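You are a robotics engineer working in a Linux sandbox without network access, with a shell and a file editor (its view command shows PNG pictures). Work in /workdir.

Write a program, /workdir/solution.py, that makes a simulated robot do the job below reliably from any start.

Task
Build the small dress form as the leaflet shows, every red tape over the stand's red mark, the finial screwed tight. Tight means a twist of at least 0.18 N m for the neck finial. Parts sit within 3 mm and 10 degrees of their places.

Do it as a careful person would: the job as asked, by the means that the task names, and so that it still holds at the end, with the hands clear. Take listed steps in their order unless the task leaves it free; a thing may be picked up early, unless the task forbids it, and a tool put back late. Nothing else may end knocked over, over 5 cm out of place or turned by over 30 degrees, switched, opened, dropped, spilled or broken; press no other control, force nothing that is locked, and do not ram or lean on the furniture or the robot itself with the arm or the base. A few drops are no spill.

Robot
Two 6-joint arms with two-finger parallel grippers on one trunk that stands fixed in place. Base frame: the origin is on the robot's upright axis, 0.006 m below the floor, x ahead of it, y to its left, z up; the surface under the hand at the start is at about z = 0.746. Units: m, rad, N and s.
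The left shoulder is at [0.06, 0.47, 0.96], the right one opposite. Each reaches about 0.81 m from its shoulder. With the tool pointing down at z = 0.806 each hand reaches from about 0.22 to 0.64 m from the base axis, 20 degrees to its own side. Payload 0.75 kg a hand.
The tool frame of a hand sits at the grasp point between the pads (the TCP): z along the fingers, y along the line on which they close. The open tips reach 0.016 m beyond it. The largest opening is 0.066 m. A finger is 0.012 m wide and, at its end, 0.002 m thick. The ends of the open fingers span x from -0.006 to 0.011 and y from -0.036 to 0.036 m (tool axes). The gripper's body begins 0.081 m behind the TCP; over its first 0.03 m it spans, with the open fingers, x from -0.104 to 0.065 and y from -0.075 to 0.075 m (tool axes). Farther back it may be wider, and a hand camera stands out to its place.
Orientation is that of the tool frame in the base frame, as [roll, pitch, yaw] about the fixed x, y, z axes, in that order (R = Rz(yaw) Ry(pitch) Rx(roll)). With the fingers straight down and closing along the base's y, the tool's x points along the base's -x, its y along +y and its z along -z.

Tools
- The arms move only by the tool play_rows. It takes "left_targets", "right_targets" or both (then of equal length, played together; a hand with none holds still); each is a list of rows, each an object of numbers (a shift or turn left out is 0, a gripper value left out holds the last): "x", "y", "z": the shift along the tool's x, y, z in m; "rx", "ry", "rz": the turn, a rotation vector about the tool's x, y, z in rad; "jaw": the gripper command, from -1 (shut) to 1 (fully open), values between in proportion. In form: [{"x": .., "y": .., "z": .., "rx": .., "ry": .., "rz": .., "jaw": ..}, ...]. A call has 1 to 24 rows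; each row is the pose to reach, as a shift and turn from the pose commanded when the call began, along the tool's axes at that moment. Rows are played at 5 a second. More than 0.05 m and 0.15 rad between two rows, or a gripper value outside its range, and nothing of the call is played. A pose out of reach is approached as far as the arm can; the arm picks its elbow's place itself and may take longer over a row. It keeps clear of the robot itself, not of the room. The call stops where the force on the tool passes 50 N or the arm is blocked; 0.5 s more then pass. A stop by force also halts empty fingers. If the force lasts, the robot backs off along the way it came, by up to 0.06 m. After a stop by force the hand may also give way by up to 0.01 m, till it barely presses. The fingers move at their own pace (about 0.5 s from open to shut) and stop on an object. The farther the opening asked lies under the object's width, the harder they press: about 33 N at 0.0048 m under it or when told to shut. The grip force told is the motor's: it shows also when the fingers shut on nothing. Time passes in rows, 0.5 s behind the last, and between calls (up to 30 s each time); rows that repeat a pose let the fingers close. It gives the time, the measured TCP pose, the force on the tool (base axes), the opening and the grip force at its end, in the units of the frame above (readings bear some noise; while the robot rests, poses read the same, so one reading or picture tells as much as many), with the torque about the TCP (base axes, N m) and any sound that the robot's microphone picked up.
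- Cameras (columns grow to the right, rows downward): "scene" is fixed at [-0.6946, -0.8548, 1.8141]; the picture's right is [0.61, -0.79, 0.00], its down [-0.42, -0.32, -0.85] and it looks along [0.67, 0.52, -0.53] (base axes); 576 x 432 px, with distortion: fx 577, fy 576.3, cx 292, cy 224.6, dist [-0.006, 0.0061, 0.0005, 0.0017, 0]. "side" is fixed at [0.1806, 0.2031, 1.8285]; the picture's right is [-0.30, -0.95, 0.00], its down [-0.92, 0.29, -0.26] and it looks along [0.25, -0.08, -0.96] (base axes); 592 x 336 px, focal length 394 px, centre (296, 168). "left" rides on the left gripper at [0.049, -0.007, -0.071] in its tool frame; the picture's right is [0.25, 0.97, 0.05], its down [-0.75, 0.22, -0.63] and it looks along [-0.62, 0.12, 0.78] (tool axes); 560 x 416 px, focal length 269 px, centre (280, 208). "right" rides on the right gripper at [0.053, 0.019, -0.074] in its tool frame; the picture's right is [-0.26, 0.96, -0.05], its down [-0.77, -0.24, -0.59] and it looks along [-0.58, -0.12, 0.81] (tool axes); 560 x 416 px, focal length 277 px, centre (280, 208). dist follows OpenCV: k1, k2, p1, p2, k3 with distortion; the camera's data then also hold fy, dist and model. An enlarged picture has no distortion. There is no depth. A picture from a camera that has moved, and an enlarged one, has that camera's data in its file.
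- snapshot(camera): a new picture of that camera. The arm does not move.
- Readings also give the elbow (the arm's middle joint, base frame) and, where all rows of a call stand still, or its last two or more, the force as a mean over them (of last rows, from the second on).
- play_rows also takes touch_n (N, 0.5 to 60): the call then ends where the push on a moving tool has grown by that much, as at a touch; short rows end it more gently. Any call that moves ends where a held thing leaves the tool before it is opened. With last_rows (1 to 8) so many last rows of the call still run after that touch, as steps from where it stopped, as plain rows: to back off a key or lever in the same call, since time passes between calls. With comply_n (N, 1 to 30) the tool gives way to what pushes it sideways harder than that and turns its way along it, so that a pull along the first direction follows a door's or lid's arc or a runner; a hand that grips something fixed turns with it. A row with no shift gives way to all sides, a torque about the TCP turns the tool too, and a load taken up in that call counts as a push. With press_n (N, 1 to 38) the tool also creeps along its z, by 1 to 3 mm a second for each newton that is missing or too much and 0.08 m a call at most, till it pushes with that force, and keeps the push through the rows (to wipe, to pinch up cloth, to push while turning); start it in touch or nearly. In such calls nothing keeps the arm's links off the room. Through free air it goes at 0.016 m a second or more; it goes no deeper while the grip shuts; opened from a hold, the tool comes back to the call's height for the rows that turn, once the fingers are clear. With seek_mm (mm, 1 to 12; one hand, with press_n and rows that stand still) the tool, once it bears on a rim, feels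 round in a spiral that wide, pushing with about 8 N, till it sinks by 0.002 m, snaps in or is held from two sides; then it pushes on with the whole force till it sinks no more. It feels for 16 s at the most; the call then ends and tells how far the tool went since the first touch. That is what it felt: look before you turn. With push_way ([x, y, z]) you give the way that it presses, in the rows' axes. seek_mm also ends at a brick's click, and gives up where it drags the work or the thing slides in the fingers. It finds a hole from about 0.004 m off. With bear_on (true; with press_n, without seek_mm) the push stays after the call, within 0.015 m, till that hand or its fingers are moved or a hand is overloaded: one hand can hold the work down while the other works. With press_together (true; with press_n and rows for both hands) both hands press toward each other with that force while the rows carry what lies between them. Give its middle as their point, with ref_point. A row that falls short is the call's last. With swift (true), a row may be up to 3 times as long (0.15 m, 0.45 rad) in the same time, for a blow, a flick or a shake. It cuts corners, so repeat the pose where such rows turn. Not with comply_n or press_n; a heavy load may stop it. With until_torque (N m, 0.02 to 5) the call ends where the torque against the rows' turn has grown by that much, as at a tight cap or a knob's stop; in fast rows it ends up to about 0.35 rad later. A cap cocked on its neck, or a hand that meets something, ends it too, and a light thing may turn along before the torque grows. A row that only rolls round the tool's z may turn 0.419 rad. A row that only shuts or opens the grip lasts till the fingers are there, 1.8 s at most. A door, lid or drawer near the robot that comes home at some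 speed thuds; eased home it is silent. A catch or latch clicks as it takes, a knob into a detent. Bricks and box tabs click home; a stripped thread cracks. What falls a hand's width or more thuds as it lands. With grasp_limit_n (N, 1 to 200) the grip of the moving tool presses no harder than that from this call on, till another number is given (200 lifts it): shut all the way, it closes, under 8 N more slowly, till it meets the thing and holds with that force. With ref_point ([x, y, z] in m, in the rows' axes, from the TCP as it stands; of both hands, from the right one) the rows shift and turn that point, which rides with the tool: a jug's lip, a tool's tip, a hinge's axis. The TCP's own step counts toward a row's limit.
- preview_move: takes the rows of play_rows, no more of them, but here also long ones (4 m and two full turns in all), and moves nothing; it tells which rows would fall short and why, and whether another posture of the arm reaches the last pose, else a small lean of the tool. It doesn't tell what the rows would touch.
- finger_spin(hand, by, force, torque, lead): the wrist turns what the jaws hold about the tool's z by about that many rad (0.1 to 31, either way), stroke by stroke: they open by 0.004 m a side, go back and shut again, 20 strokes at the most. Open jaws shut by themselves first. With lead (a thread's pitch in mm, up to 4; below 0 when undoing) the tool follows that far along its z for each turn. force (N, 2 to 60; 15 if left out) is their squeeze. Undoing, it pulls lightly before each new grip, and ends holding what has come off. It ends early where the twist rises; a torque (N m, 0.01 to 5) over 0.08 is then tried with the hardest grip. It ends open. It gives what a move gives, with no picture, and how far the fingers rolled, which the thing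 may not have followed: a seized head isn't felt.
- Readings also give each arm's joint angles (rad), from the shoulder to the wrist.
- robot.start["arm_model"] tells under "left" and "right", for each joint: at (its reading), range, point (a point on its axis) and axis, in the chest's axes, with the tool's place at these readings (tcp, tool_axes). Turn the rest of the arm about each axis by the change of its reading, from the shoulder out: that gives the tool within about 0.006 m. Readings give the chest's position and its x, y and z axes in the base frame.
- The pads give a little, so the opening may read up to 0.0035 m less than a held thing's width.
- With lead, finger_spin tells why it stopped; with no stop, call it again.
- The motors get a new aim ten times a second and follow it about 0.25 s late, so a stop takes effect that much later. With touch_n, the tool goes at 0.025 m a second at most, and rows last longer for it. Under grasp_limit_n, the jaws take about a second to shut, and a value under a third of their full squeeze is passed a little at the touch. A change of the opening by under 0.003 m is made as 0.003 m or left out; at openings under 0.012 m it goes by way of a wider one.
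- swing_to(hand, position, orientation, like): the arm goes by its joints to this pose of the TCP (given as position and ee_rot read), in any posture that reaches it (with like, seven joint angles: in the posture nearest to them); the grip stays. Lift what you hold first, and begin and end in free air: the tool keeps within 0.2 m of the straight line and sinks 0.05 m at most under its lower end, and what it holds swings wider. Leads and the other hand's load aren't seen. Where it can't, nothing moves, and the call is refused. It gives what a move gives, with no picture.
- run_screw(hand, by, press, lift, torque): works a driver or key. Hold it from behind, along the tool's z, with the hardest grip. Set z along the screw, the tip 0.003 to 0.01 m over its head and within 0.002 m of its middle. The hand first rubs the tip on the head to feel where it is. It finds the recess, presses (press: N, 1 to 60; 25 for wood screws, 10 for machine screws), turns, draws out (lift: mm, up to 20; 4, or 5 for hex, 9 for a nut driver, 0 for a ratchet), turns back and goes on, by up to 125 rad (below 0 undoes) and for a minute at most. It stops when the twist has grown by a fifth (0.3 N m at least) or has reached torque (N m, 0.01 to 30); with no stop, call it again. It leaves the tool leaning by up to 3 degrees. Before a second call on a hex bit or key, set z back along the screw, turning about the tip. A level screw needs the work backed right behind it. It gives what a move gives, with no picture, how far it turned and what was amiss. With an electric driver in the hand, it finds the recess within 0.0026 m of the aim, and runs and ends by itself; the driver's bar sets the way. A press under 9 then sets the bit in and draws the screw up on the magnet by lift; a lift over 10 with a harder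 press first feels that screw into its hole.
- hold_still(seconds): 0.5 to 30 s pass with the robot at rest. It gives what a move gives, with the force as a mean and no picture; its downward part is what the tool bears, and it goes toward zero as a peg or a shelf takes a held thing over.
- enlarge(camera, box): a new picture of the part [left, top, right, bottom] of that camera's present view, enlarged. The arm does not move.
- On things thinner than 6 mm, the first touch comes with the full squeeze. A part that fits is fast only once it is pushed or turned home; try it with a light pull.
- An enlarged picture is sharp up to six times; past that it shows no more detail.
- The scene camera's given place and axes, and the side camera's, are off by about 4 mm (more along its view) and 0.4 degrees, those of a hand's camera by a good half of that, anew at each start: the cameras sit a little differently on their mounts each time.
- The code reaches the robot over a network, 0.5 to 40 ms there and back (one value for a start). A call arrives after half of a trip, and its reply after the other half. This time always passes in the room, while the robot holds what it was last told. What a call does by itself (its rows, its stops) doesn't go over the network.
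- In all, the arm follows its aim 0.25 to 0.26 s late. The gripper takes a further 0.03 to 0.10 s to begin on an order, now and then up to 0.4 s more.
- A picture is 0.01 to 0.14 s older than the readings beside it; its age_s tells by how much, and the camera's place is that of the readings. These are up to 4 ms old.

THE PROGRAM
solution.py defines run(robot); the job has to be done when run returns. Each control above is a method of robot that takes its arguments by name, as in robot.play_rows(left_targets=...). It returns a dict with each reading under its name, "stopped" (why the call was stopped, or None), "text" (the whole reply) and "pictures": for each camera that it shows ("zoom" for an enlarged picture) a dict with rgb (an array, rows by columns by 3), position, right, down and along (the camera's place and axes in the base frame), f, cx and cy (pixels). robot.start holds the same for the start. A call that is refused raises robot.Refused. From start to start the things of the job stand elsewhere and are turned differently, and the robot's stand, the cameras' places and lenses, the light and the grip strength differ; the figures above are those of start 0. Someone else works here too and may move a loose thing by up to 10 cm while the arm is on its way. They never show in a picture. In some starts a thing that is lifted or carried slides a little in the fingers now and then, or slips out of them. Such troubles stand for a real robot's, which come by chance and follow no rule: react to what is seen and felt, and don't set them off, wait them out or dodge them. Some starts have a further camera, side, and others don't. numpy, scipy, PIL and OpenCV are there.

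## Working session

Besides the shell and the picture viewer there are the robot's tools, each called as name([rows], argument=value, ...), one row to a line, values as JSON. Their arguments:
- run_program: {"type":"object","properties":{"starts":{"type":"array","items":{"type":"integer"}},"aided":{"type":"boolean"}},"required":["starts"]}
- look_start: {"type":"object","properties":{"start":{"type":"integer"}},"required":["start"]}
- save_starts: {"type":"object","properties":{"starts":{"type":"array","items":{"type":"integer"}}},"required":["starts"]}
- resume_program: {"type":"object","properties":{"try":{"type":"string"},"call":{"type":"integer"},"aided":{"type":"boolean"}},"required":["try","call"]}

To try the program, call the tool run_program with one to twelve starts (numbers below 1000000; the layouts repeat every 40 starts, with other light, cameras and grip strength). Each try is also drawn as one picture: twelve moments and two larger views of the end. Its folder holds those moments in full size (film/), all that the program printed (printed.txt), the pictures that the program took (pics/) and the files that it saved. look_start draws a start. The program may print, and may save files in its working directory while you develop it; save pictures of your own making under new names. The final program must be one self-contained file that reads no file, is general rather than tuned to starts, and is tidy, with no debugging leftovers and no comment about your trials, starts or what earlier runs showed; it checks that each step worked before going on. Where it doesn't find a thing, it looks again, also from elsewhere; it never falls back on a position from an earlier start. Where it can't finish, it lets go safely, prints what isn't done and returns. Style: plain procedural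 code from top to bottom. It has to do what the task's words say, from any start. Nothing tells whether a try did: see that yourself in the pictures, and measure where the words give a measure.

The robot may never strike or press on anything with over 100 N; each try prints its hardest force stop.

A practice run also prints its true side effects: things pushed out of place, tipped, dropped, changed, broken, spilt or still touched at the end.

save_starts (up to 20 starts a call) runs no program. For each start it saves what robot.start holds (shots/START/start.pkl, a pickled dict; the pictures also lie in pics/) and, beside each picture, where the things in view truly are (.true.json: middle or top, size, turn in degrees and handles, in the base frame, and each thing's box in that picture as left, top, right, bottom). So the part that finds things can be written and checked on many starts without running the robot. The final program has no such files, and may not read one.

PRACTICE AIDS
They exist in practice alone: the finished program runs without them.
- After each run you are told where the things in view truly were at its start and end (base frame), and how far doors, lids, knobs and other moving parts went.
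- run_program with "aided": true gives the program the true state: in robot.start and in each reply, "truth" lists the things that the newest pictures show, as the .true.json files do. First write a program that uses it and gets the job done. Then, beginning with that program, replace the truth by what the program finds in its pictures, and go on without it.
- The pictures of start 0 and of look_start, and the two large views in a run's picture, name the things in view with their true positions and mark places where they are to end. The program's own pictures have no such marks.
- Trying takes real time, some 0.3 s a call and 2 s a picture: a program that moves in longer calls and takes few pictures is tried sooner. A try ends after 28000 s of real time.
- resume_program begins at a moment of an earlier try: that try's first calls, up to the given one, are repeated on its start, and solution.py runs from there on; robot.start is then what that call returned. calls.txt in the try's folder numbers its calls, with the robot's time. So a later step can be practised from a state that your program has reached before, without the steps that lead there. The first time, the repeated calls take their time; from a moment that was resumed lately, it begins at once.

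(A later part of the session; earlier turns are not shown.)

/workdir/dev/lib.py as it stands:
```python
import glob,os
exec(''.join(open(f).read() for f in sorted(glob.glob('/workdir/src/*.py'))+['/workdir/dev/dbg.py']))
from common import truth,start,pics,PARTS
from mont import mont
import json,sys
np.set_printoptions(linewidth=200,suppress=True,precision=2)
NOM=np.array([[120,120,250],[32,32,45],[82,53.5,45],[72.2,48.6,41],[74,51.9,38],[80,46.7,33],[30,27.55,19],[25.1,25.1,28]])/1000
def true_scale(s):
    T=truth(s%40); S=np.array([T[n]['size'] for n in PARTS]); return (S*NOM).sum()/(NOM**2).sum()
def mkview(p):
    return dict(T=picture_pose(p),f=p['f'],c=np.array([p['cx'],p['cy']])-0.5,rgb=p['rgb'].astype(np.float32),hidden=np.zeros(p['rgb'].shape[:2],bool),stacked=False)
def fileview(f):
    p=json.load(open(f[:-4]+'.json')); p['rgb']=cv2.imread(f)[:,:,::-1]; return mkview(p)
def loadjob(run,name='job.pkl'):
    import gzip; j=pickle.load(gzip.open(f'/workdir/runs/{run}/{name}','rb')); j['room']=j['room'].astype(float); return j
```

run_program(starts=[1,2,4,6,7,8,9,10,11,12,13,17], aided=true)

```text
start 1: the program ran to its end; ended at 961 s after 631 calls; force stops 0; side effects: none; picture: runs/029_start1/film.png
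truly, at the start (base frame, m): dress form stand middle [0.375, -0.079, 0.881], turned -177.0 degrees; turned column middle [0.503, -0.048, 0.77], turned 178.0 degrees; hip block middle [0.622, -0.211, 0.77], turned 139.0 degrees; waist block middle [0.505, -0.362, 0.768], turned -138.0 degrees; bust block middle [0.332, 0.188, 0.766], turned -102.0 degrees; shoulder block middle [0.478, 0.149, 0.764], turned 169.0 degrees; neck block middle [0.365, -0.254, 0.756], turned 109.0 degrees; neck finial middle [0.598, -0.043, 0.761], turned -179.0 degrees; dress form leaflet middle [0.682, 0.24, 0.873], turned -83.0 degrees
truly, at the end (base frame, m): dress form stand middle [0.377, -0.077, 0.881], turned -177.0 degrees; turned column middle [0.377, -0.077, 0.792], turned -164.0 degrees; hip block middle [0.377, -0.079, 0.84], turned -177.0 degrees; waist block middle [0.376, -0.078, 0.886], turned -178.0 degrees; bust block middle [0.376, -0.074, 0.929], turned -178.0 degrees; shoulder block middle [0.376, -0.077, 0.967], turned -178.0 degrees; neck block middle [0.376, -0.077, 0.995], turned -178.0 degrees; neck finial middle [0.377, -0.077, 1.021], turned -162.0 degrees; floss box middle [0.376, -0.612, 0.754], turned -14.0 degrees
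truly, parts that move: pink mailer left inner wall turns from 90 (shut) to 0 (open) degrees: 0 at the start, 0 to 0 on the way, 0 at the end; pink mailer left wall top turns from 90 (shut) to 0 (open) degrees: 0 at the start, 0 to 0 on the way, 0 at the end
setback: the bust is not where it should be
The dress form is built and its finial is tight.

start 2: the program ran to its end; ended at 996 s after 771 calls; force stops 0; side effects: none; picture: runs/029_start2/film.png
truly, at the start (base frame, m): dress form stand middle [0.485, 0.073, 0.875], turned 8.0 degrees; turned column middle [0.43, -0.009, 0.771], turned 29.0 degrees; hip block middle [0.464, -0.211, 0.771], turned -122.0 degrees; waist block middle [0.446, 0.319, 0.769], turned -149.0 degrees; bust block middle [0.318, -0.17, 0.767], turned 52.0 degrees; shoulder block middle [0.364, 0.297, 0.764], turned -78.0 degrees; neck block middle [0.445, 0.249, 0.757], turned -150.0 degrees; neck finial middle [0.341, -0.007, 0.762], turned 169.0 degrees; dress form leaflet middle [0.686, 0.24, 0.871], turned -84.0 degrees
truly, at the end (base frame, m): 
The dress form is built and its finial is tight.

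start 4: the program ran to its end; ended at 470 s after 306 calls; force stops 0; side effects: none; picture: runs/029_start4/film.png
truly, at the start (base frame, m): dress form stand middle [0.471, 0.075, 0.869], turned -31.0 degrees; turned column middle [0.571, -0.189, 0.761], turned -60.0 degrees; hip block middle [0.295, -0.232, 0.761], turned -5.0 degrees; waist block middle [0.611, 0.283, 0.759], turned -101.0 degrees; bust block middle [0.539, 0.277, 0.757], turned 95.0 degrees; shoulder block middle [0.559, -0.068, 0.755], turned 79.0 degrees; neck block middle [0.436, -0.125, 0.747], turned 148.0 degrees; neck finial middle [0.386, 0.272, 0.752], turned 171.0 degrees; floss box middle [0.262, -0.453, 0.746], turned 28.0 degrees; needle box middle [0.399, -0.481, 0.745], turned -15.0 degrees
truly, at the end (base frame, m): dress form stand middle [0.393, 0.104, 0.869], turned -19.0 degrees; turned column middle [0.394, 0.104, 0.782], turned -78.0 degrees; hip block middle [0.394, 0.106, 0.83], turned -19.0 degrees; waist block middle [0.611, 0.283, 0.759], turned -101.0 degrees; bust block middle [0.539, 0.277, 0.757], turned 95.0 degrees; shoulder block middle [0.559, -0.068, 0.755], turned 79.0 degrees; neck block middle [0.436, -0.125, 0.747], turned 148.0 degrees; neck finial middle [0.386, 0.272, 0.752], turned 171.0 degrees; floss box middle [0.262, -0.453, 0.746], turned 28.0 degrees; needle box middle [0.399, -0.481, 0.745], turned -15.0 degrees; pink mailer left inner wall middle [0.33, -0.59, 0.739], turned to 0.0 degrees (shut 90.0, open 0.0)
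truly, parts that move: pink mailer left inner wall turns from 90 (shut) to 0 (open) degrees: 0 at the start, 0 to 0 on the way, 0 at the end; pink mailer left wall top turns from 90 (shut) to 0 (open) degrees: 0 at the start, 0 to 0 on the way, 0 at the end; pink mailer left front ear turns from 90 (shut) to 0 (open) degrees: -0 at the start, -0 to -0 on the way, -0 at the end; pink mailer left outer wall turns from 90 (shut) to 0 (open) degrees: -0 at the start, -0 to -0 on the way, -0 at the end
setback: the column sticks on the rod
setback: the hip is not where it should be
setback: the bust cannot be put aside
setback: the bust cannot be put aside
setback: the bust cannot be put aside
setback: the bust cannot be put aside
setback: the bust cannot be put aside
setback: the bust cannot be put aside
setback: the bust cannot be put aside
setback: the bust cannot be put aside
setback: the bust cannot be put aside
setback: the bust cannot be put aside
Not done: the bust cannot be put aside. Not on the stand: waist, bust, shoulder, neck, finial.

start 6: the program ran to its end; ended at 939 s after 643 calls; force stops 0; side effects: none; picture: runs/029_start6/film.png
truly, at the start (base frame, m): dress form stand middle [0.384, 0.273, 0.877], turned 62.0 degrees; turned column middle [0.563, 0.416, 0.77], turned 63.0 degrees; hip block middle [0.361, 0.005, 0.77], turned -8.0 degrees; waist block middle [0.389, 0.462, 0.768], turned -17.0 degrees; bust block middle [0.512, 0.182, 0.767], turned 57.0 degrees; shoulder block middle [0.484, 0.466, 0.764], turned -157.0 degrees; neck block middle [0.33, -0.151, 0.757], turned 122.0 degrees; neck finial middle [0.293, 0.122, 0.762], turned -2.0 degrees; grey thread cone middle [0.36, 0.64, 0.809], turned 29.0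 degrees; dress form leaflet middle [0.709, 0.472, 0.89], turned -95.0 degrees; floss box middle [0.238, -0.328, 0.756], turned -22.0 degrees; needle box middle [0.406, -0.372, 0.754], turned 53.0 degrees
truly, at the end (base frame, m): dress form stand middle [0.387, 0.272, 0.877], turned 59.0 degrees; turned column middle [0.388, 0.272, 0.791], turned 150.0 degrees; hip block middle [0.385, 0.273, 0.838], turned 57.0 degrees; waist block middle [0.386, 0.272, 0.883], turned 58.0 degrees; bust block middle [0.39, 0.27, 0.924], turned 57.0 degrees; shoulder block middle [0.387, 0.272, 0.961], turned 58.0 degrees; neck block middle [0.387, 0.272, 0.988], turned 58.0 degrees; neck finial middle [0.387, 0.272, 1.012], turned 31.0 degrees; grey thread cone middle [0.36, 0.64, 0.809], turned 29.0 degrees; pink mailer left inner wall middle [0.314, -0.465, 0.748], turned to 0.0 degrees (shut 90.0, open 0.0); pink mailer left wall top middle [0.311, -0.502, 0.748], turned to 0.0 degrees (shut 90.0, open 0.0); pink mailer left front ear middle [0.215, -0.543, 0.748], turned to -0.0 degrees (shut 90.0, open 0.0); pink mailer left outer wall middle [0.307, -0.54, 0.748], turned to -0.0 degrees (shut 90.0, open 0.0); floss box middle [0.238, -0.328, 0.756], turned -22.0 degrees; needle box middle [0.406, -0.372, 0.754], turned 53.0 degrees; pink mailer left back ear middle [0.398, -0.56, 0.748], turned to 0.0 degrees (shut 90.0, open 0.0)
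truly, parts that move: pink mailer left inner wall turns from 90 (shut) to 0 (open) degrees: 0 at the start, 0 to 0 on the way, 0 at the end; pink mailer left outer wall turns from 90 (shut) to 0 (open) degrees: -0 at the start, -0 to -0 on the way, -0 at the end; pink mailer left back ear turns from 90 (shut) to 0 (open) degrees: 0 at the start, 0 to 0 on the way, 0 at the end; pink mailer left wall top turns from 90 (shut) to 0 (open) degrees: 0 at the start, 0 to 0 on the way, 0 at the end; pink mailer left front ear turns from 90 (shut) to 0 (open) degrees: -0 at the start, -0 to -0 on the way, -0 at the end; pink mailer front wall turns from 90 (shut) to 0 (open) degrees: 0 at the start, 0 to 0 on the way, 0 at the end; pink mailer left lid wing turns from 90 (shut) to 0 (open) degrees: 0 at the start, 0 to 0 on the way, 0 at the end
setback: the column is not where it should be
setback: the column is not where it should be
The dress form is built and its finial is tight.

start 7: the program ran to its end; ended at 1111 s after 731 calls; force stops 0; side effects: none; picture: runs/029_start7/film.png
truly, at the start (base frame, m): dress form stand middle [0.516, 0.022, 0.86], turned 177.0 degrees; turned column middle [0.459, -0.392, 0.756], turned 178.0 degrees; hip block middle [0.318, 0.042, 0.756], turned 67.0 degrees; waist block middle [0.411, 0.345, 0.753], turned -157.0 degrees; bust block middle [0.387, -0.296, 0.752], turned -175.0 degrees; shoulder block middle [0.361, -0.181, 0.749], turned -166.0 degrees; neck block middle [0.402, 0.233, 0.742], turned -44.0 degrees; neck finial middle [0.541, -0.176, 0.747], turned 8.0 degrees; dress form leaflet middle [0.72, 0.16, 0.865], turned -100.0 degrees
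truly, at the end (base frame, m): dress form stand middle [0.46, 0.136, 0.86], turned 176.0 degrees; turned column middle [0.46, 0.136, 0.776], turned 156.0 degrees; hip block middle [0.46, 0.133, 0.822], turned 172.0 degrees; waist block middle [0.46, 0.135, 0.866], turned 173.0 degrees; bust block middle [0.46, 0.139, 0.906], turned 174.0 degrees; shoulder block middle [0.46, 0.136, 0.943], turned 176.0 degrees; neck block middle [0.46, 0.136, 0.969], turned 175.0 degrees; neck finial middle [0.46, 0.136, 0.993], turned -65.0 degrees; needle box middle [0.272, -0.594, 0.74], turned -38.0 degrees
truly, parts that move: pink mailer left inner wall turns from 90 (shut) to 0 (open) degrees: 0 at the start, 0 to 0 on the way, 0 at the end; pink mailer left wall top turns from 90 (shut) to 0 (open) degrees: 0 at the start, 0 to 0 on the way, 0 at the end; pink mailer left back ear turns from 90 (shut) to 0 (open) degrees: 0 at the start, 0 to 0 on the way, 0 at the end; pink mailer left lid wing turns from 90 (shut) to 0 (open) degrees: 0 at the start, 0 to 0 on the way, 0 at the end; pink mailer left outer wall turns from 90 (shut) to 0 (open) degrees: -0 at the start, -0 to -0 on the way, -0 at the end
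setback: the shoulder is not where it should be
The dress form is built and its finial is tight.

start 8: the program ran to its end; ended at 1039 s after 696 calls; force stops 0; side effects: none; picture: runs/029_start8/film.png
truly, at the start (base frame, m): dress form stand middle [0.37, -0.012, 0.868], turned -89.0 degrees; turned column middle [0.272, -0.266, 0.766], turned 148.0 degrees; hip block middle [0.513, 0.044, 0.766], turned 159.0 degrees; waist block middle [0.454, -0.221, 0.764], turned 152.0 degrees; bust block middle [0.464, 0.337, 0.762], turned -46.0 degrees; shoulder block middle [0.616, -0.106, 0.76], turned 158.0 degrees; neck block middle [0.308, 0.115, 0.753], turned 117.0 degrees; neck finial middle [0.323, -0.15, 0.757], turned 93.0 degrees; dress form leaflet middle [0.749, 0.241, 0.882], turned -98.0 degrees
truly, at the end (base frame, m): dress form stand middle [0.348, -0.044, 0.868], turned -91.0 degrees; turned column middle [0.349, -0.044, 0.786], turned 100.0 degrees; hip block middle [0.351, -0.044, 0.83], turned -92.0 degrees; waist block middle [0.35, -0.044, 0.873], turned -93.0 degrees; bust block middle [0.345, -0.043, 0.913], turned -92.0 degrees; shoulder block middle [0.348, -0.043, 0.948], turned -91.0 degrees; neck block middle [0.349, -0.043, 0.974], turned -92.0 degrees; neck finial middle [0.348, -0.044, 0.998], turned 101.0 degrees; floss box middle [0.244, -0.522, 0.752], turned -31.0 degrees; needle box middle [0.374, -0.599, 0.751], turned -54.0 degrees
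truly, parts that move: pink mailer left inner wall turns from 90 (shut) to 0 (open) degrees: 0 at the start, 0 to 0 on the way, 0 at the end; pink mailer left wall top turns from 90 (shut) to 0 (open) degrees: 0 at the start, 0 to 0 on the way, 0 at the end; pink mailer left outer wall turns from 90 (shut) to 0 (open) degrees: -0 at the start, -0 to -0 on the way, -0 at the end
The dress form is built and its finial is tight.

start 9: the program ran to its end; ended at 169 s after 157 calls; force stops 0; side effects: none; picture: runs/029_start9/film.png
truly, at the start (base frame, m): dress form stand middle [0.517, 0.113, 0.861], turned 95.0 degrees; turned column middle [0.733, 0.185, 0.754], turned -1.0 degrees; hip block middle [0.301, -0.148, 0.754], turned 78.0 degrees; waist block middle [0.512, -0.083, 0.752], turned -6.0 degrees; bust block middle [0.548, 0.31, 0.75], turned -109.0 degrees; shoulder block middle [0.639, -0.142, 0.748], turned -12.0 degrees; neck block middle [0.622, -0.223, 0.74], turned -6.0 degrees; neck finial middle [0.399, -0.015, 0.745], turned -36.0 degrees; grey thread cone middle [0.698, 0.301, 0.792], turned -49.0 degrees
truly, at the end (base frame, m): dress form stand middle [0.517, 0.113, 0.861], turned 95.0 degrees; turned column middle [0.733, 0.185, 0.754], turned -1.0 degrees; hip block middle [0.301, -0.148, 0.754], turned 78.0 degrees; waist block middle [0.512, -0.083, 0.752], turned -6.0 degrees; bust block middle [0.548, 0.31, 0.75], turned -109.0 degrees; shoulder block middle [0.639, -0.142, 0.748], turned -12.0 degrees; neck block middle [0.622, -0.223, 0.74], turned -6.0 degrees; neck finial middle [0.399, -0.015, 0.745], turned -36.0 degrees; needle box middle [0.18, -0.504, 0.739], turned -59.0 degrees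; pink mailer left inner wall middle [0.127, -0.547, 0.732], turned to 0.0 degrees (shut 90.0, open 0.0)
truly, parts that move: pink mailer left inner wall turns from 90 (shut) to 0 (open) degrees: 0 at the start, 0 to 0 on the way, 0 at the end
setback: no place can be found for the stand
setback: no place can be found for the stand
setback: no place can be found for the stand
setback: no place can be found for the stand
setback: the column cannot be brought to the rod
setback: the column cannot be brought to the rod
setback: the column cannot be brought to the rod
setback: the column cannot be brought to the rod
setback: the column cannot be brought to the rod
setback: the column cannot be brought to the rod
Not done: the column cannot be brought to the rod. Not on the stand: column, hip, waist, bust, shoulder, neck, finial.

start 10: the program ran to its end; ended at 138 s after 139 calls; force stops 0; side effects: none; picture: runs/029_start10/film.png
truly, at the start (base frame, m): dress form stand middle [0.334, 0.181, 0.865], turned 43.0 degrees; turned column middle [0.192, 0.107, 0.764], turned 21.0 degrees; hip block middle [0.611, -0.144, 0.764], turned -127.0 degrees; waist block middle [0.363, 0.071, 0.762], turned -9.0 degrees; bust block middle [0.525, -0.039, 0.761], turned -160.0 degrees; shoulder block middle [0.288, 0.37, 0.758], turned 71.0 degrees; neck block middle [0.535, 0.154, 0.751], turned -146.0 degrees; neck finial middle [0.207, 0.221, 0.756], turned -58.0 degrees; floss box middle [0.598, -0.434, 0.752], turned 10.0 degrees; dress form leaflet middle [0.464, 0.469, 0.877], turned -56.0 degrees
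truly, at the end (base frame, m): dress form stand middle [0.334, 0.181, 0.865], turned 43.0 degrees; turned column middle [0.192, 0.107, 0.764], turned 21.0 degrees; hip block middle [0.611, -0.144, 0.764], turned -127.0 degrees; waist block middle [0.363, 0.071, 0.762], turned -9.0 degrees; bust block middle [0.525, -0.039, 0.761], turned -160.0 degrees; shoulder block middle [0.288, 0.37, 0.758], turned 71.0 degrees; neck block middle [0.535, 0.154, 0.751], turned -146.0 degrees; neck finial middle [0.207, 0.221, 0.756], turned -58.0 degrees; dress form leaflet middle [0.464, 0.469, 0.877], turned -56.0 degrees
setback: no place can be found for the stand
setback: no place can be found for the stand
setback: no place can be found for the stand
setback: no place can be found for the stand
setback: the column cannot be brought to the rod
setback: the column cannot be brought to the rod
setback: the column cannot be brought to the rod
setback: the column cannot be brought to the rod
setback: the column cannot be brought to the rod
setback: the column cannot be brought to the rod
Not done: the column cannot be brought to the rod. Not on the stand: column, hip, waist, bust, shoulder, neck, finial.

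start 11: the program ran to its end; ended at 1480 s after 1211 calls; force stops 0; side effects: none; picture: runs/029_start11/film.png
truly, at the start (base frame, m): dress form stand middle [0.409, 0.05, 0.864], turned -95.0 degrees; turned column middle [0.293, 0.053, 0.767], turned 0.0 degrees; hip block middle [0.412, -0.246, 0.767], turned -18.0 degrees; waist block middle [0.421, 0.231, 0.765], turned 41.0 degrees; bust block middle [0.22, -0.299, 0.764], turned 119.0 degrees; shoulder block middle [0.256, 0.387, 0.761], turned -91.0 degrees; neck block middle [0.332, -0.063, 0.755], turned 147.0 degrees; neck finial middle [0.201, 0.013, 0.759], turned 16.0 degrees; black thread cone middle [0.627, -0.326, 0.802], turned 117.0 degrees; needle box middle [0.314, -0.553, 0.754], turned 11.0 degrees; floss box middle [0.198, -0.518, 0.755], turned -43.0 degrees; dress form leaflet middle [0.619, 0.241, 0.872], turned -92.0 degrees
truly, at the end (base frame, m): dress form stand middle [0.393, 0.087, 0.864], turned -95.0 degrees; turned column middle [0.393, 0.087, 0.786], turned 87.0 degrees; hip block middle [0.394, 0.087, 0.828], turned -95.0 degrees; waist block middle [0.394, 0.087, 0.869], turned -95.0 degrees; bust block middle [0.39, 0.087, 0.906], turned -96.0 degrees; shoulder block middle [0.392, 0.087, 0.94], turned -95.0 degrees; neck block middle [0.293, -0.109, 0.755], turned -63.0 degrees; neck finial middle [0.201, 0.013, 0.759], turned 16.0 degrees; floss box middle [0.198, -0.518, 0.755], turned -43.0 degrees; needle box middle [0.314, -0.553, 0.754], turned 11.0 degrees
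truly, parts that move: pink mailer left inner wall turns from 90 (shut) to 0 (open) degrees: 0 at the start, 0 to 0 on the way, 0 at the end; pink mailer left wall top turns from 90 (shut) to 0 (open) degrees: 0 at the start, 0 to 0 on the way, 0 at the end; pink mailer left back ear turns from 90 (shut) to 0 (open) degrees: 0 at the start, 0 to 0 on the way, 0 at the end; pink mailer left outer wall turns from 90 (shut) to 0 (open) degrees: -0 at the start, -0 to -0 on the way, -0 at the end; pink mailer left lid wing turns from 90 (shut) to 0 (open) degrees: 0 at the start, 0 to 0 on the way, 0 at the end; pink mailer left front ear turns from 90 (shut) to 0 (open) degrees: -0 at the start, -0 to -0 on the way, -0 at the end
setback: the neck sticks on the rod
setback: the neck sticks on the rod
setback: the neck sticks on the rod
setback: the neck sticks on the rod
setback: the neck sticks on the rod
setback: the neck sticks on the rod
setback: the rod's tip is not found
setback: the neck sticks on the rod
setback: the rod's tip is not found
setback: the rod's tip is not found
Not done: the rod's tip is not found. Not on the stand: neck, finial.

start 12: the program ran to its end; ended at 904 s after 698 calls; force stops 0; side effects: df bust is still touched; picture: runs/029_start12/film.png
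truly, at the start (base frame, m): dress form stand middle [0.423, -0.038, 0.866], turned -106.0 degrees; turned column middle [0.323, 0.011, 0.764], turned 97.0 degrees; hip block middle [0.346, -0.278, 0.764], turned -148.0 degrees; waist block middle [0.478, 0.188, 0.762], turned 12.0 degrees; bust block middle [0.462, 0.313, 0.761], turned -8.0 degrees; shoulder block middle [0.352, -0.407, 0.758], turned 56.0 degrees; neck block middle [0.556, -0.153, 0.751], turned 11.0 degrees; neck finial middle [0.494, 0.071, 0.756], turned 164.0 degrees; dress form leaflet middle [0.693, 0.093, 0.881], turned -103.0 degrees
truly, at the end (base frame, m): dress form stand middle [0.394, -0.093, 0.866], turned -106.0 degrees; turned column middle [0.394, -0.092, 0.784], turned 172.0 degrees; hip block middle [0.396, -0.093, 0.829], turned -107.0 degrees; waist block middle [0.395, -0.093, 0.871], turned -104.0 degrees; bust block middle [0.391, -0.091, 1.03], turned -95.0 degrees; shoulder block middle [0.352, -0.407, 0.758], turned 56.0 degrees; neck block middle [0.556, -0.153, 0.751], turned 11.0 degrees; neck finial middle [0.494, 0.071, 0.756], turned 164.0 degrees; dress form leaflet middle [0.693, 0.093, 0.881], turned -103.0 degrees; black thread cone middle [0.422, -0.579, 0.806], turned 153.0 degrees; needle box middle [0.301, -0.658, 0.76], turned -4.0 degrees
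setback: the bust sticks on the rod
setback: the bust sticks on the rod
setback: the bust sticks on the rod
setback: the bust sticks on the rod
setback: the bust sticks on the rod
setback: the bust sticks on the rod
setback: the bust sticks on the rod
setback: the bust sticks on the rod
setback: the bust sticks on the rod
setback: the bust sticks on the rod
Not done: the bust sticks on the rod. Not on the stand: bust, shoulder, neck, finial.
The hands are not clear: there is no room to set the bust down.

start 13: the program ran to its end; ended at 1000 s after 692 calls; force stops 0; side effects: none; picture: runs/029_start13/film.png
truly, at the start (base frame, m): dress form stand middle [0.279, 0.12, 0.87], turned 2.0 degrees; turned column middle [0.194, 0.27, 0.771], turned -161.0 degrees; hip block middle [0.392, 0.044, 0.771], turned 89.0 degrees; waist block middle [0.306, -0.264, 0.769], turned 71.0 degrees; bust block middle [0.367, 0.241, 0.768], turned -75.0 degrees; shoulder block middle [0.268, 0.381, 0.765], turned -103.0 degrees; neck block middle [0.371, -0.163, 0.758], turned -92.0 degrees; neck finial middle [0.273, 0.023, 0.763], turned -13.0 degrees; floss box middle [0.302, -0.536, 0.758], turned 28.0 degrees; needle box middle [0.463, -0.564, 0.757], turned 24.0 degrees; pink mailer left inner wall middle [0.388, -0.66, 0.751], turned to 0.0 degrees (shut 90.0, open 0.0); dress form leaflet middle [0.58, 0.323, 0.89], turned -83.0 degrees; pink mailer left wall top middle [0.392, -0.697, 0.751], turned to 0.0 degrees (shut 90.0, open 0.0); pink mailer left outer wall middle [0.396, -0.734, 0.751], turned to -0.0 degrees (shut 90.0, open 0.0); pink mailer left back ear middle [0.489, -0.735, 0.751], turned to 0.0 degrees (shut 90.0, open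 0.0); pink mailer left front ear middle [0.306, -0.756, 0.751], turned to -0.0 degrees (shut 90.0, open 0.0)
truly, at the end (base frame, m): dress form stand middle [0.297, 0.123, 0.87], turned -3.0 degrees; turned column middle [0.297, 0.122, 0.79], turned -100.0 degrees; hip block middle [0.297, 0.125, 0.834], turned -3.0 degrees; waist block middle [0.297, 0.124, 0.875], turned -3.0 degrees; bust block middle [0.296, 0.12, 0.914], turned -4.0 degrees; shoulder block middle [0.297, 0.122, 0.948], turned -3.0 degrees; neck block middle [0.297, 0.123, 0.973], turned -3.0 degrees; neck finial middle [0.297, 0.123, 0.996], turned -127.0 degrees; floss box middle [0.302, -0.536, 0.758], turned 28.0 degrees
truly, parts that move: pink mailer left inner wall turns from 90 (shut) to 0 (open) degrees: 0 at the start, 0 to 0 on the way, 0 at the end; pink mailer left wall top turns from 90 (shut) to 0 (open) degrees: 0 at the start, 0 to 0 on the way, 0 at the end; pink mailer left outer wall turns from 90 (shut) to 0 (open) degrees: -0 at the start, -0 to -0 on the way, -0 at the end; pink mailer left back ear turns from 90 (shut) to 0 (open) degrees: 0 at the start, 0 to 0 on the way, 0 at the end; pink mailer left front ear turns from 90 (shut) to 0 (open) degrees: -0 at the start, -0 to -0 on the way, -0 at the end
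setback: the column is not where it should be
setback: the column sticks on the rod
setback: the column sticks on the rod
The dress form is built and its finial is tight.

start 17: the program ran to its end; ended at 295 s after 224 calls; force stops 0; side effects: none; picture: runs/029_start17/film.png
truly, at the start (base frame, m): dress form stand middle [0.382, 0.007, 0.871], turned 26.0 degrees; turned column middle [0.488, -0.102, 0.761], turned 58.0 degrees; hip block middle [0.502, -0.201, 0.761], turned 9.0 degrees; waist block middle [0.528, 0.12, 0.759], turned -98.0 degrees; bust block middle [0.258, -0.262, 0.757], turned -82.0 degrees; shoulder block middle [0.314, 0.276, 0.755], turned -76.0 degrees; neck block middle [0.361, -0.183, 0.747], turned 78.0 degrees; neck finial middle [0.272, -0.132, 0.752], turned 0.0 degrees; grey thread cone middle [0.569, -0.368, 0.797], turned -171.0 degrees; dress form leaflet middle [0.687, 0.198, 0.876], turned -97.0 degrees; pencil cup middle [0.671, -0.208, 0.784], turned -167.0 degrees
truly, at the end (base frame, m): dress form stand middle [0.383, 0.008, 0.871], turned 26.0 degrees; turned column middle [0.384, 0.008, 0.783], turned 143.0 degrees; hip block middle [0.382, 0.011, 0.831], turned 27.0 degrees; waist block middle [0.528, 0.12, 0.759], turned -98.0 degrees; bust block middle [0.258, -0.262, 0.757], turned -82.0 degrees; shoulder block middle [0.314, 0.276, 0.755], turned -76.0 degrees; neck block middle [0.361, -0.183, 0.747], turned 78.0 degrees; neck finial middle [0.272, -0.132, 0.752], turned 0.0 degrees; floss box middle [0.201, -0.622, 0.745], turned -63.0 degrees; needle box middle [0.327, -0.636, 0.745], turned 38.0 degrees
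setback: no place can be found for the stand
setback: no place can be found for the stand
setback: no place can be found for the stand
setback: no place can be found for the stand
setback: the waist cannot be brought to the rod
setback: the waist cannot be brought to the rod
setback: the waist cannot be brought to the rod
setback: the waist cannot be brought to the rod
setback: the waist cannot be brought to the rod
setback: the waist cannot be brought to the rod
setback: the waist cannot be brought to the rod
setback: the waist cannot be brought to the rod
setback: the waist cannot be brought to the rod
setback: the waist cannot be brought to the rod
Not done: the waist cannot be brought to the rod. Not on the stand: waist, bust, shoulder, neck, finial.
```

```bash
cd /workdir; f(){ grep -n -m1 "SETBACK.*sticks" runs/029_start$1/log.txt | cut -d: -f1; }; for s in 11 12; do n=$(f $s); echo == $s; sed -n "$((n-15)),$((n+10))p" runs/029_start$s/log.txt | cut -c1-150; done; for s in 4 13; do n=$(f $s); echo == $s; sed -n "$((n-12)),$((n))p" runs/029_start$s/log.txt | cut -c1-150; done; grep -h "AT TIP" runs/029_start11/log.txt | sed -n 6,16p;  grep -h "AT TIP" runs/029_start12/log.txt | sed -n 4,14p
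```

```text
== 11
  lower 18 (tip-8) lag 5.9 [ 2.58 -0.63] [0.7, -1.1, 5.6]
  lower 31 (tip+5) lag -2.2 [ 0.76 -1.34] [-0.4, 0.3, -3.6]
  in hand 507 neck 0.71 0.51 opening 0.0232 moved [ 0.1  0.4  0.2  0.1 -0.2  0. ] err [ 2.4  9.8 -1.9 -0.1  7. ]
  AT TIP neck right true miss [-6.99 -4.95] yaw -0.2
  lower 18 (tip-8) lag 6.5 [-0.18  1.47] [0.7, 0.1, 7.8]
  lower 31 (tip+5) lag -1.7 [-0.58  0.65] [-1.1, -0.3, -3.3]
  in hand 515 neck 0.78 0.5 opening 0.0232 moved [-1.  -2.8  1.6  2.3 -0.3  0.1] err [1.1 6.2 0.  0.2 7. ]
  AT TIP neck right true miss [-8.08 -7.92] yaw 0.3
  lower 18 (tip-8) lag 7.7 [1.06 2.1 ] [0.8, -1.4, 8.9]
  lower 31 (tip+5) lag 0.1 [0.37 1.05] [2.6, 3.0, -2.0]
  in hand 522 neck 0.7 0.52 opening 0.0232 moved [ 0.8  2.5 -1.7 -2.5  0.5  0. ] err [ 2.1  9.2 -2.5 -0.1  5. ]
  AT TIP neck right true miss [ -3.02 -12.93] yaw -0.1
  lower 18 (tip-8) lag 5.5 [-0.59 -0.09] [-0.8, -1.4, 4.4]
  lower 4 (tip-22) lag 19.9 [1.02 2.9 ] [0.0, -2.4, 12.9]
  lower 51 (tip+25) lag -3.6 [-0.11 -0.55] [-0.7, 0.4, -3.6]
 SETBACK 532 the neck sticks on the rod
 > thread_on right call 532 t 757 cpu 41
  look 534 right stand True 0.99 0.53 off [ 1.1  0.4 -0.9 -0.1  0.  -0.1] err [-0.9  1.1 -1.7 -0.2  0. ]
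  look 537 right stand True 0.96 0.52 off [-1.1  0.3 -0.2  0.   0.4 -0.8] err [-2.   1.4 -1.  -0.9  0. ]
  look 539 left stand True 0.97 0.87 off [ 0.2 -0.7 -1.2  0.1  0.   0.7] err [-1.2  0.6 -2.1 -0.2  0. ]
  in hand 540 neck 0.7 0.51 opening 0.0232 moved [ 0.2  0.4 -0.1  0.1 -0.3  0. ] err [ 1.9  9.9 -1.6  0.1  7. ]
  in hand 543 neck 0.78 0.5 opening 0.0232 moved [-1.3 -2.9  1.6  2.4 -0.3  0.1] err [ 0.6  6.3 -0.3  0.2  7. ]
  AT TIP neck right true miss [-3.17 -4.95] yaw 1.0
  lower 18 (tip-8) lag 7.9 [0.36 2.53] [1.1, -1.3, 10.3]
  lower 31 (tip+5) lag -2.4 [-1.01  0.21] [0.3, 0.6, -2.9]
  in hand 549 neck 0.69 0.52 opening 0.0232 moved [ 1.4  2.  -1.3 -3.  -0.   0. ] err [ 2.1  9.  -1.6  0.3  4. ]
== 12
  look 317 left waist True 0.7 0.9 off [ 0.3  0.5  0.  -0.5 -0.   2. ] err [ 2.5  2.4  0.9 -0.2  0. ]
 look 320 left stand True 0.99 0.94 off [-0.  -0.9 -0.3 -0.  -0.1  0. ] err [ 2.2  1.2  0.1 -0.1  0. ]
 look 322 left stand True 0.98 0.96 off [ 0.2  0.5 -0.2 -0.  -0.1  0. ] err [ 2.4  1.7 -0.1 -0.1  0. ]
 > take left bust call 322 t 433 cpu 38
  look 325 left bust True 0.84 1.0 off [-0.8 -0.1  0.4  0.  -0.1  0.2] err [ 0.3  2.6  0.2 -0.1  0. ]
  in hand 334 bust 0.76 0.82 opening 0.066 moved [ 0.6 -0.  -0.4  0.  -0.3 -1.1] err [ 0.5  2.6 -0.4 -1.2  0. ]
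  in hand 337 bust 0.9 0.63 opening 0.0499 moved [ 0.2  0.9 -0.6  0.   1.  -1.9] err [ 0.4  3.1 -0.7 -3.1  0. ]
 > thread_on left call 337 t 452 cpu 39
  look 340 right stand True 0.96 0.88 off [-1.6  1.6 -0.4  0.   0.2  0.1] err [ 0.7  3.1 -0.4  0.   0. ]
  in hand 341 bust 0.81 0.58 opening 0.0489 moved [ 0.   3.4  2.3 -1.  -3.4  0. ] err [ 0.9  1.8 -0.5 -8.   4. ]
  in hand 344 bust 0.81 0.58 opening 0.0489 moved [-0.1 -0.1  0.4  0.2 -0.3  0. ] err [ 0.2  2.1  0.8 -8.1  1. ]
  AT TIP bust left true miss [ 1.9  -0.79] yaw -8.1
  lower 90 (tip-8) lag -0.0 [-0.4   0.71] [8.2, -9.6, 1.7]
  lower 76 (tip-22) lag 13.0 [ 0.13 -1.2 ] [2.5, -1.4, 13.2]
  lower 123 (tip+25) lag -1.9 [-0.07  1.14] [-6.5, 8.1, -3.9]
 SETBACK 350 the bust sticks on the rod
 > thread_on left call 350 t 473 cpu 39
  look 352 left stand True 0.96 0.96 off [-0.7 -0.3 -0.3  0.   0.   0. ] err [ 1.5  1.2 -0.2 -0.1  0. ]
  look 354 left stand True 0.96 0.86 off [ 0.2  0.6 -0.8  0.1  0.   0.1] err [ 1.7  1.7 -0.7 -0.   0. ]
  look 356 right stand True 0.96 0.88 off [-0.9  1.6 -0.6  0.   0.2  0.1] err [ 0.9  2.9 -0.6  0.1  0. ]
  in hand 357 bust 0.84 0.58 opening 0.0489 moved [-0.2  0.2 -0.1 -0.1 -0.   0. ] err [-0.1  2.   0.3 -8.2  1. ]
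  in hand 360 bust 0.83 0.58 opening 0.0489 moved [ 0.5  0.1 -0.1  0.  -0.   0. ] err [ 0.8  2.1  0.4 -8.8  0. ]
  AT TIP bust left true miss [ 0.92 -0.85] yaw -7.9
  lower 90 (tip-8) lag 0.7 [ 0.04 -0.3 ] [8.1, -9.4, 1.8]
  lower 76 (tip-22) lag 10.0 [-0.61 -0.64] [-0.4, 0.7, 2.2]
  lower 123 (tip+25) lag -0.3 [ 0.31 -0.43] [-7.9, 8.9, -3.8]
== 4
 > take right column call 159 t 202 cpu 30
  look 163 right column True 0.98 1.0 off [-0.9  0.3 -0.5  0.1  0.1  0.4] err [ 0.4 -1.8  0.9  0.   0. ]
  in hand 167 column 0.99 1.0 opening 0.052 moved [ 0.1  0.  -0.1 -0.   0.   0.5] err [ 1.4 -1.9  1.3  0.   0. ]
  in hand 170 column 0.99 0.43 opening 0.0283 moved [ 0.9 -1.1  0.4 -0.5  0.2 -0. ] err [ 1.9 -2.1  1.1  0.   0. ]
 > thread_on right call 170 t 222 cpu 30
  look 173 left stand True 0.86 1.0 off [ 1.1 -2.1 -0.2 -0.  -0.1  0. ] err [ 2.9 -3.6  1.  -0.5  0. ]
  in hand 174 column 1.0 0.43 opening 0.0282 moved [-0.9  0.2  0.4 -1.2  2.  -0. ] err [ 1.3 -1.7  0.8  0.   3. ]
  in hand 177 column 0.99 0.43 opening 0.0282 moved [-0.3 -0.2 -0.2  0.   0.1  0. ] err [ 1.4 -1.3  0.6  0.   0. ]
  AT TIP column right true miss [0.99 1.02] yaw 0.0
  lower 235 (tip-8) lag 2.6 [-0.01  1.12] [1.0, 1.4, 2.4]
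  lower 221 (tip-22) lag 8.5 [0.52 2.12] [-2.0, -0.7, 6.7]
  lower 268 (tip+25) lag -0.2 [-0.47 -0.4 ] [-0.2, -1.0, -2.5]
 SETBACK 186 the column sticks on the rod
== 13
 > take left column call 199 t 213 cpu 37
  look 202 left column True 0.9 1.0 off [-0.4 -0.5  0.2 -0.1 -0.  -3.8] err [ 7.5 -1.  -0.3  0.   0. ]
  in hand 214 column 0.85 1.0 opening 0.0521 moved [-0.4 -0.1  0.  -0.  -0.2 -0.4] err [ 7.  -1.1 -0.4  0.   0. ]
  in hand 217 column 0.95 0.5 opening 0.0266 moved [ 0.6 -1.7  0.1 -0.2 -0.4 -0.1] err [ 7.  -1.2 -0.9  0.   1. ]
 > thread_on left call 217 t 235 cpu 38
  look 219 right stand True 0.92 1.0 off [0.7 1.2 0.1 0.  0.  0. ] err [ 6.4 -0.9 -0.5 -0.4  0. ]
  in hand 220 column 0.97 0.47 opening 0.0266 moved [ 0.2  0.1  0.  -0.2 -0.1 -0. ] err [ 6.5 -2.4 -0.7  0.   1. ]
  in hand 223 column 0.97 0.46 opening 0.0266 moved [ 0.1 -0.2  0.   0.1  0.  -0. ] err [ 6.8 -2.6 -0.5  0.   1. ]
  AT TIP column left true miss [ 0.12 -1.03] yaw 0.0
  lower 214 (tip-8) lag 3.5 [ 2.81 -0.87] [1.3, -0.9, 2.0]
  lower 200 (tip-22) lag 14.0 [ 4.01 -3.89] [-0.5, 2.9, 12.3]
  lower 247 (tip+25) lag -0.7 [ 1.   -1.23] [-0.8, -1.1, -3.9]
 SETBACK 236 the column sticks on the rod
  AT TIP neck right true miss [-4.05 -9.93] yaw -0.2
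  AT TIP neck right true miss [-0.01 -5.94] yaw -1.1
  AT TIP neck right true miss [-4.06 -3.96] yaw 0.0
  AT TIP neck right true miss [ -3.03 -11.92] yaw -0.1
  AT TIP neck right true miss [-2.05 -3.93] yaw -0.1
  AT TIP neck right true miss [-5.08 -9.98] yaw 0.0
  AT TIP neck right true miss [-0.03 -8.95] yaw 0.0
  AT TIP neck right true miss [-3.06 -4.93] yaw -0.2
  AT TIP neck right true miss [-7.08 -8.  ] yaw -0.1
  AT TIP neck right true miss [-5.02 -9.98] yaw 0.0
  AT TIP neck right true miss [ 0.95 -8.99] yaw -0.3
  AT TIP bust left true miss [ 1.9  -0.79] yaw -8.1
  AT TIP bust left true miss [ 0.92 -0.85] yaw -7.9
  AT TIP bust left true miss [0.97 4.17] yaw -11.8
  AT TIP bust left true miss [ 2.83 -1.84] yaw -12.3
  AT TIP bust left true miss [4.8  0.25] yaw -12.1
  AT TIP bust left true miss [-0.15  0.17] yaw -11.9
  AT TIP bust left true miss [ 1.79 -3.75] yaw -12.0
  AT TIP bust left true miss [2.9  1.19] yaw -12.1
  AT TIP bust left true miss [-0.11 -2.8 ] yaw -12.1
  AT TIP bust left true miss [ 2.97 -1.84] yaw -11.9
  AT TIP bust left true miss [ 4.81 -0.77] yaw -12.2
```

```bash
cd /workdir && sed -n '/take right neck/,$p' runs/029_start11/log.txt | head -22 | cut -c1-150; grep -n "take.*neck" runs/029_start11/log.txt
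```

```text
 > take right neck call 387 t 620 cpu 38
  look 390 right neck True 0.95 1.0 off [-1.3 -1.  -0.   0.  -0.1 -0.9] err [-1.3  0.8 -0.7  0.3  0. ]
  in hand 394 neck 0.96 1.0 opening 0.052 moved [ 0.4 -0.5 -0.  -0.1 -0.1 -0.4] err [-0.8  0.3 -0.8 -0.1  0. ]
  in hand 397 neck 0.92 0.55 opening 0.0232 moved [-0.2  1.1  0.5  1.1 -0.6  0.2] err [-1.   1.  -0.7 -0.5  1. ]
 > thread_on right call 397 t 636 cpu 39
  look 400 left stand True 0.97 0.87 off [ 0.6 -0.9 -1.3  0.1  0.  -0.2] err [-1.4 -0.1 -2.1 -0.2  0. ]
  in hand 401 neck 0.69 0.51 opening 0.0232 moved [ 0.8  0.8 -1.5 -3.7  0.4 -0. ] err [-0.8  1.7 -1.7 -0.9  1. ]
  in hand 404 neck 0.68 0.51 opening 0.0232 moved [ 2.7  7.8 -0.7 -3.  -0.8  0. ] err [ 2.7 10.1 -2.2 -0.9  4. ]
  AT TIP neck right true miss [-4.05 -9.93] yaw -0.2
  lower 18 (tip-8) lag 5.7 [0.42 1.3 ] [0.2, -0.8, 6.0]
  lower 31 (tip+5) lag -2.6 [-0.54  0.02] [0.1, 0.6, -2.5]
  in hand 411 neck 0.79 0.48 opening 0.0232 moved [-1.4 -3.6  1.7  2.3  0.3 -0. ] err [ 1.2  6.8  0.2 -1.   7. ]
  AT TIP neck right true miss [-0.01 -5.94] yaw -1.1
  lower 18 (tip-8) lag 7.8 [1.23 1.48] [0.3, -1.8, 6.7]
  lower 31 (tip+5) lag 4.9 [0.46 2.28] [3.0, 3.5, -1.1]
  in hand 417 neck 0.79 0.48 opening 0.0232 moved [-0.1  0.2 -0.1  0.  -0.   0.2] err [ 0.6  7.2 -1.  -0.6  5. ]
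  AT TIP neck right true miss [-4.06 -3.96] yaw 0.0
  lower 18 (tip-8) lag 7.6 [0.18 0.85] [2.1, 0.0, 11.0]
  lower 31 (tip+5) lag -5.3 [-0.66 -0.84] [-2.1, -1.6, 0.2]
  in hand 425 neck 0.69 0.52 opening 0.0232 moved [ 1.1  2.8 -1.7 -2.8  0.5  0. ] err [ 1.8  9.4 -1.9 -0.3  4. ]
  AT TIP neck right true miss [ -3.03 -11.92] yaw -0.1
  lower 18 (tip-8) lag 5.6 [0.53 0.36] [-2.8, -3.3, 3.3]
113: > take right neck call 387 t 620 cpu 38
```

```bash
cd /workdir/dev && python3 replay.py 029_start11:397,401,404,411 029_start12:334,337,341,344
```

```text
(no output)
```

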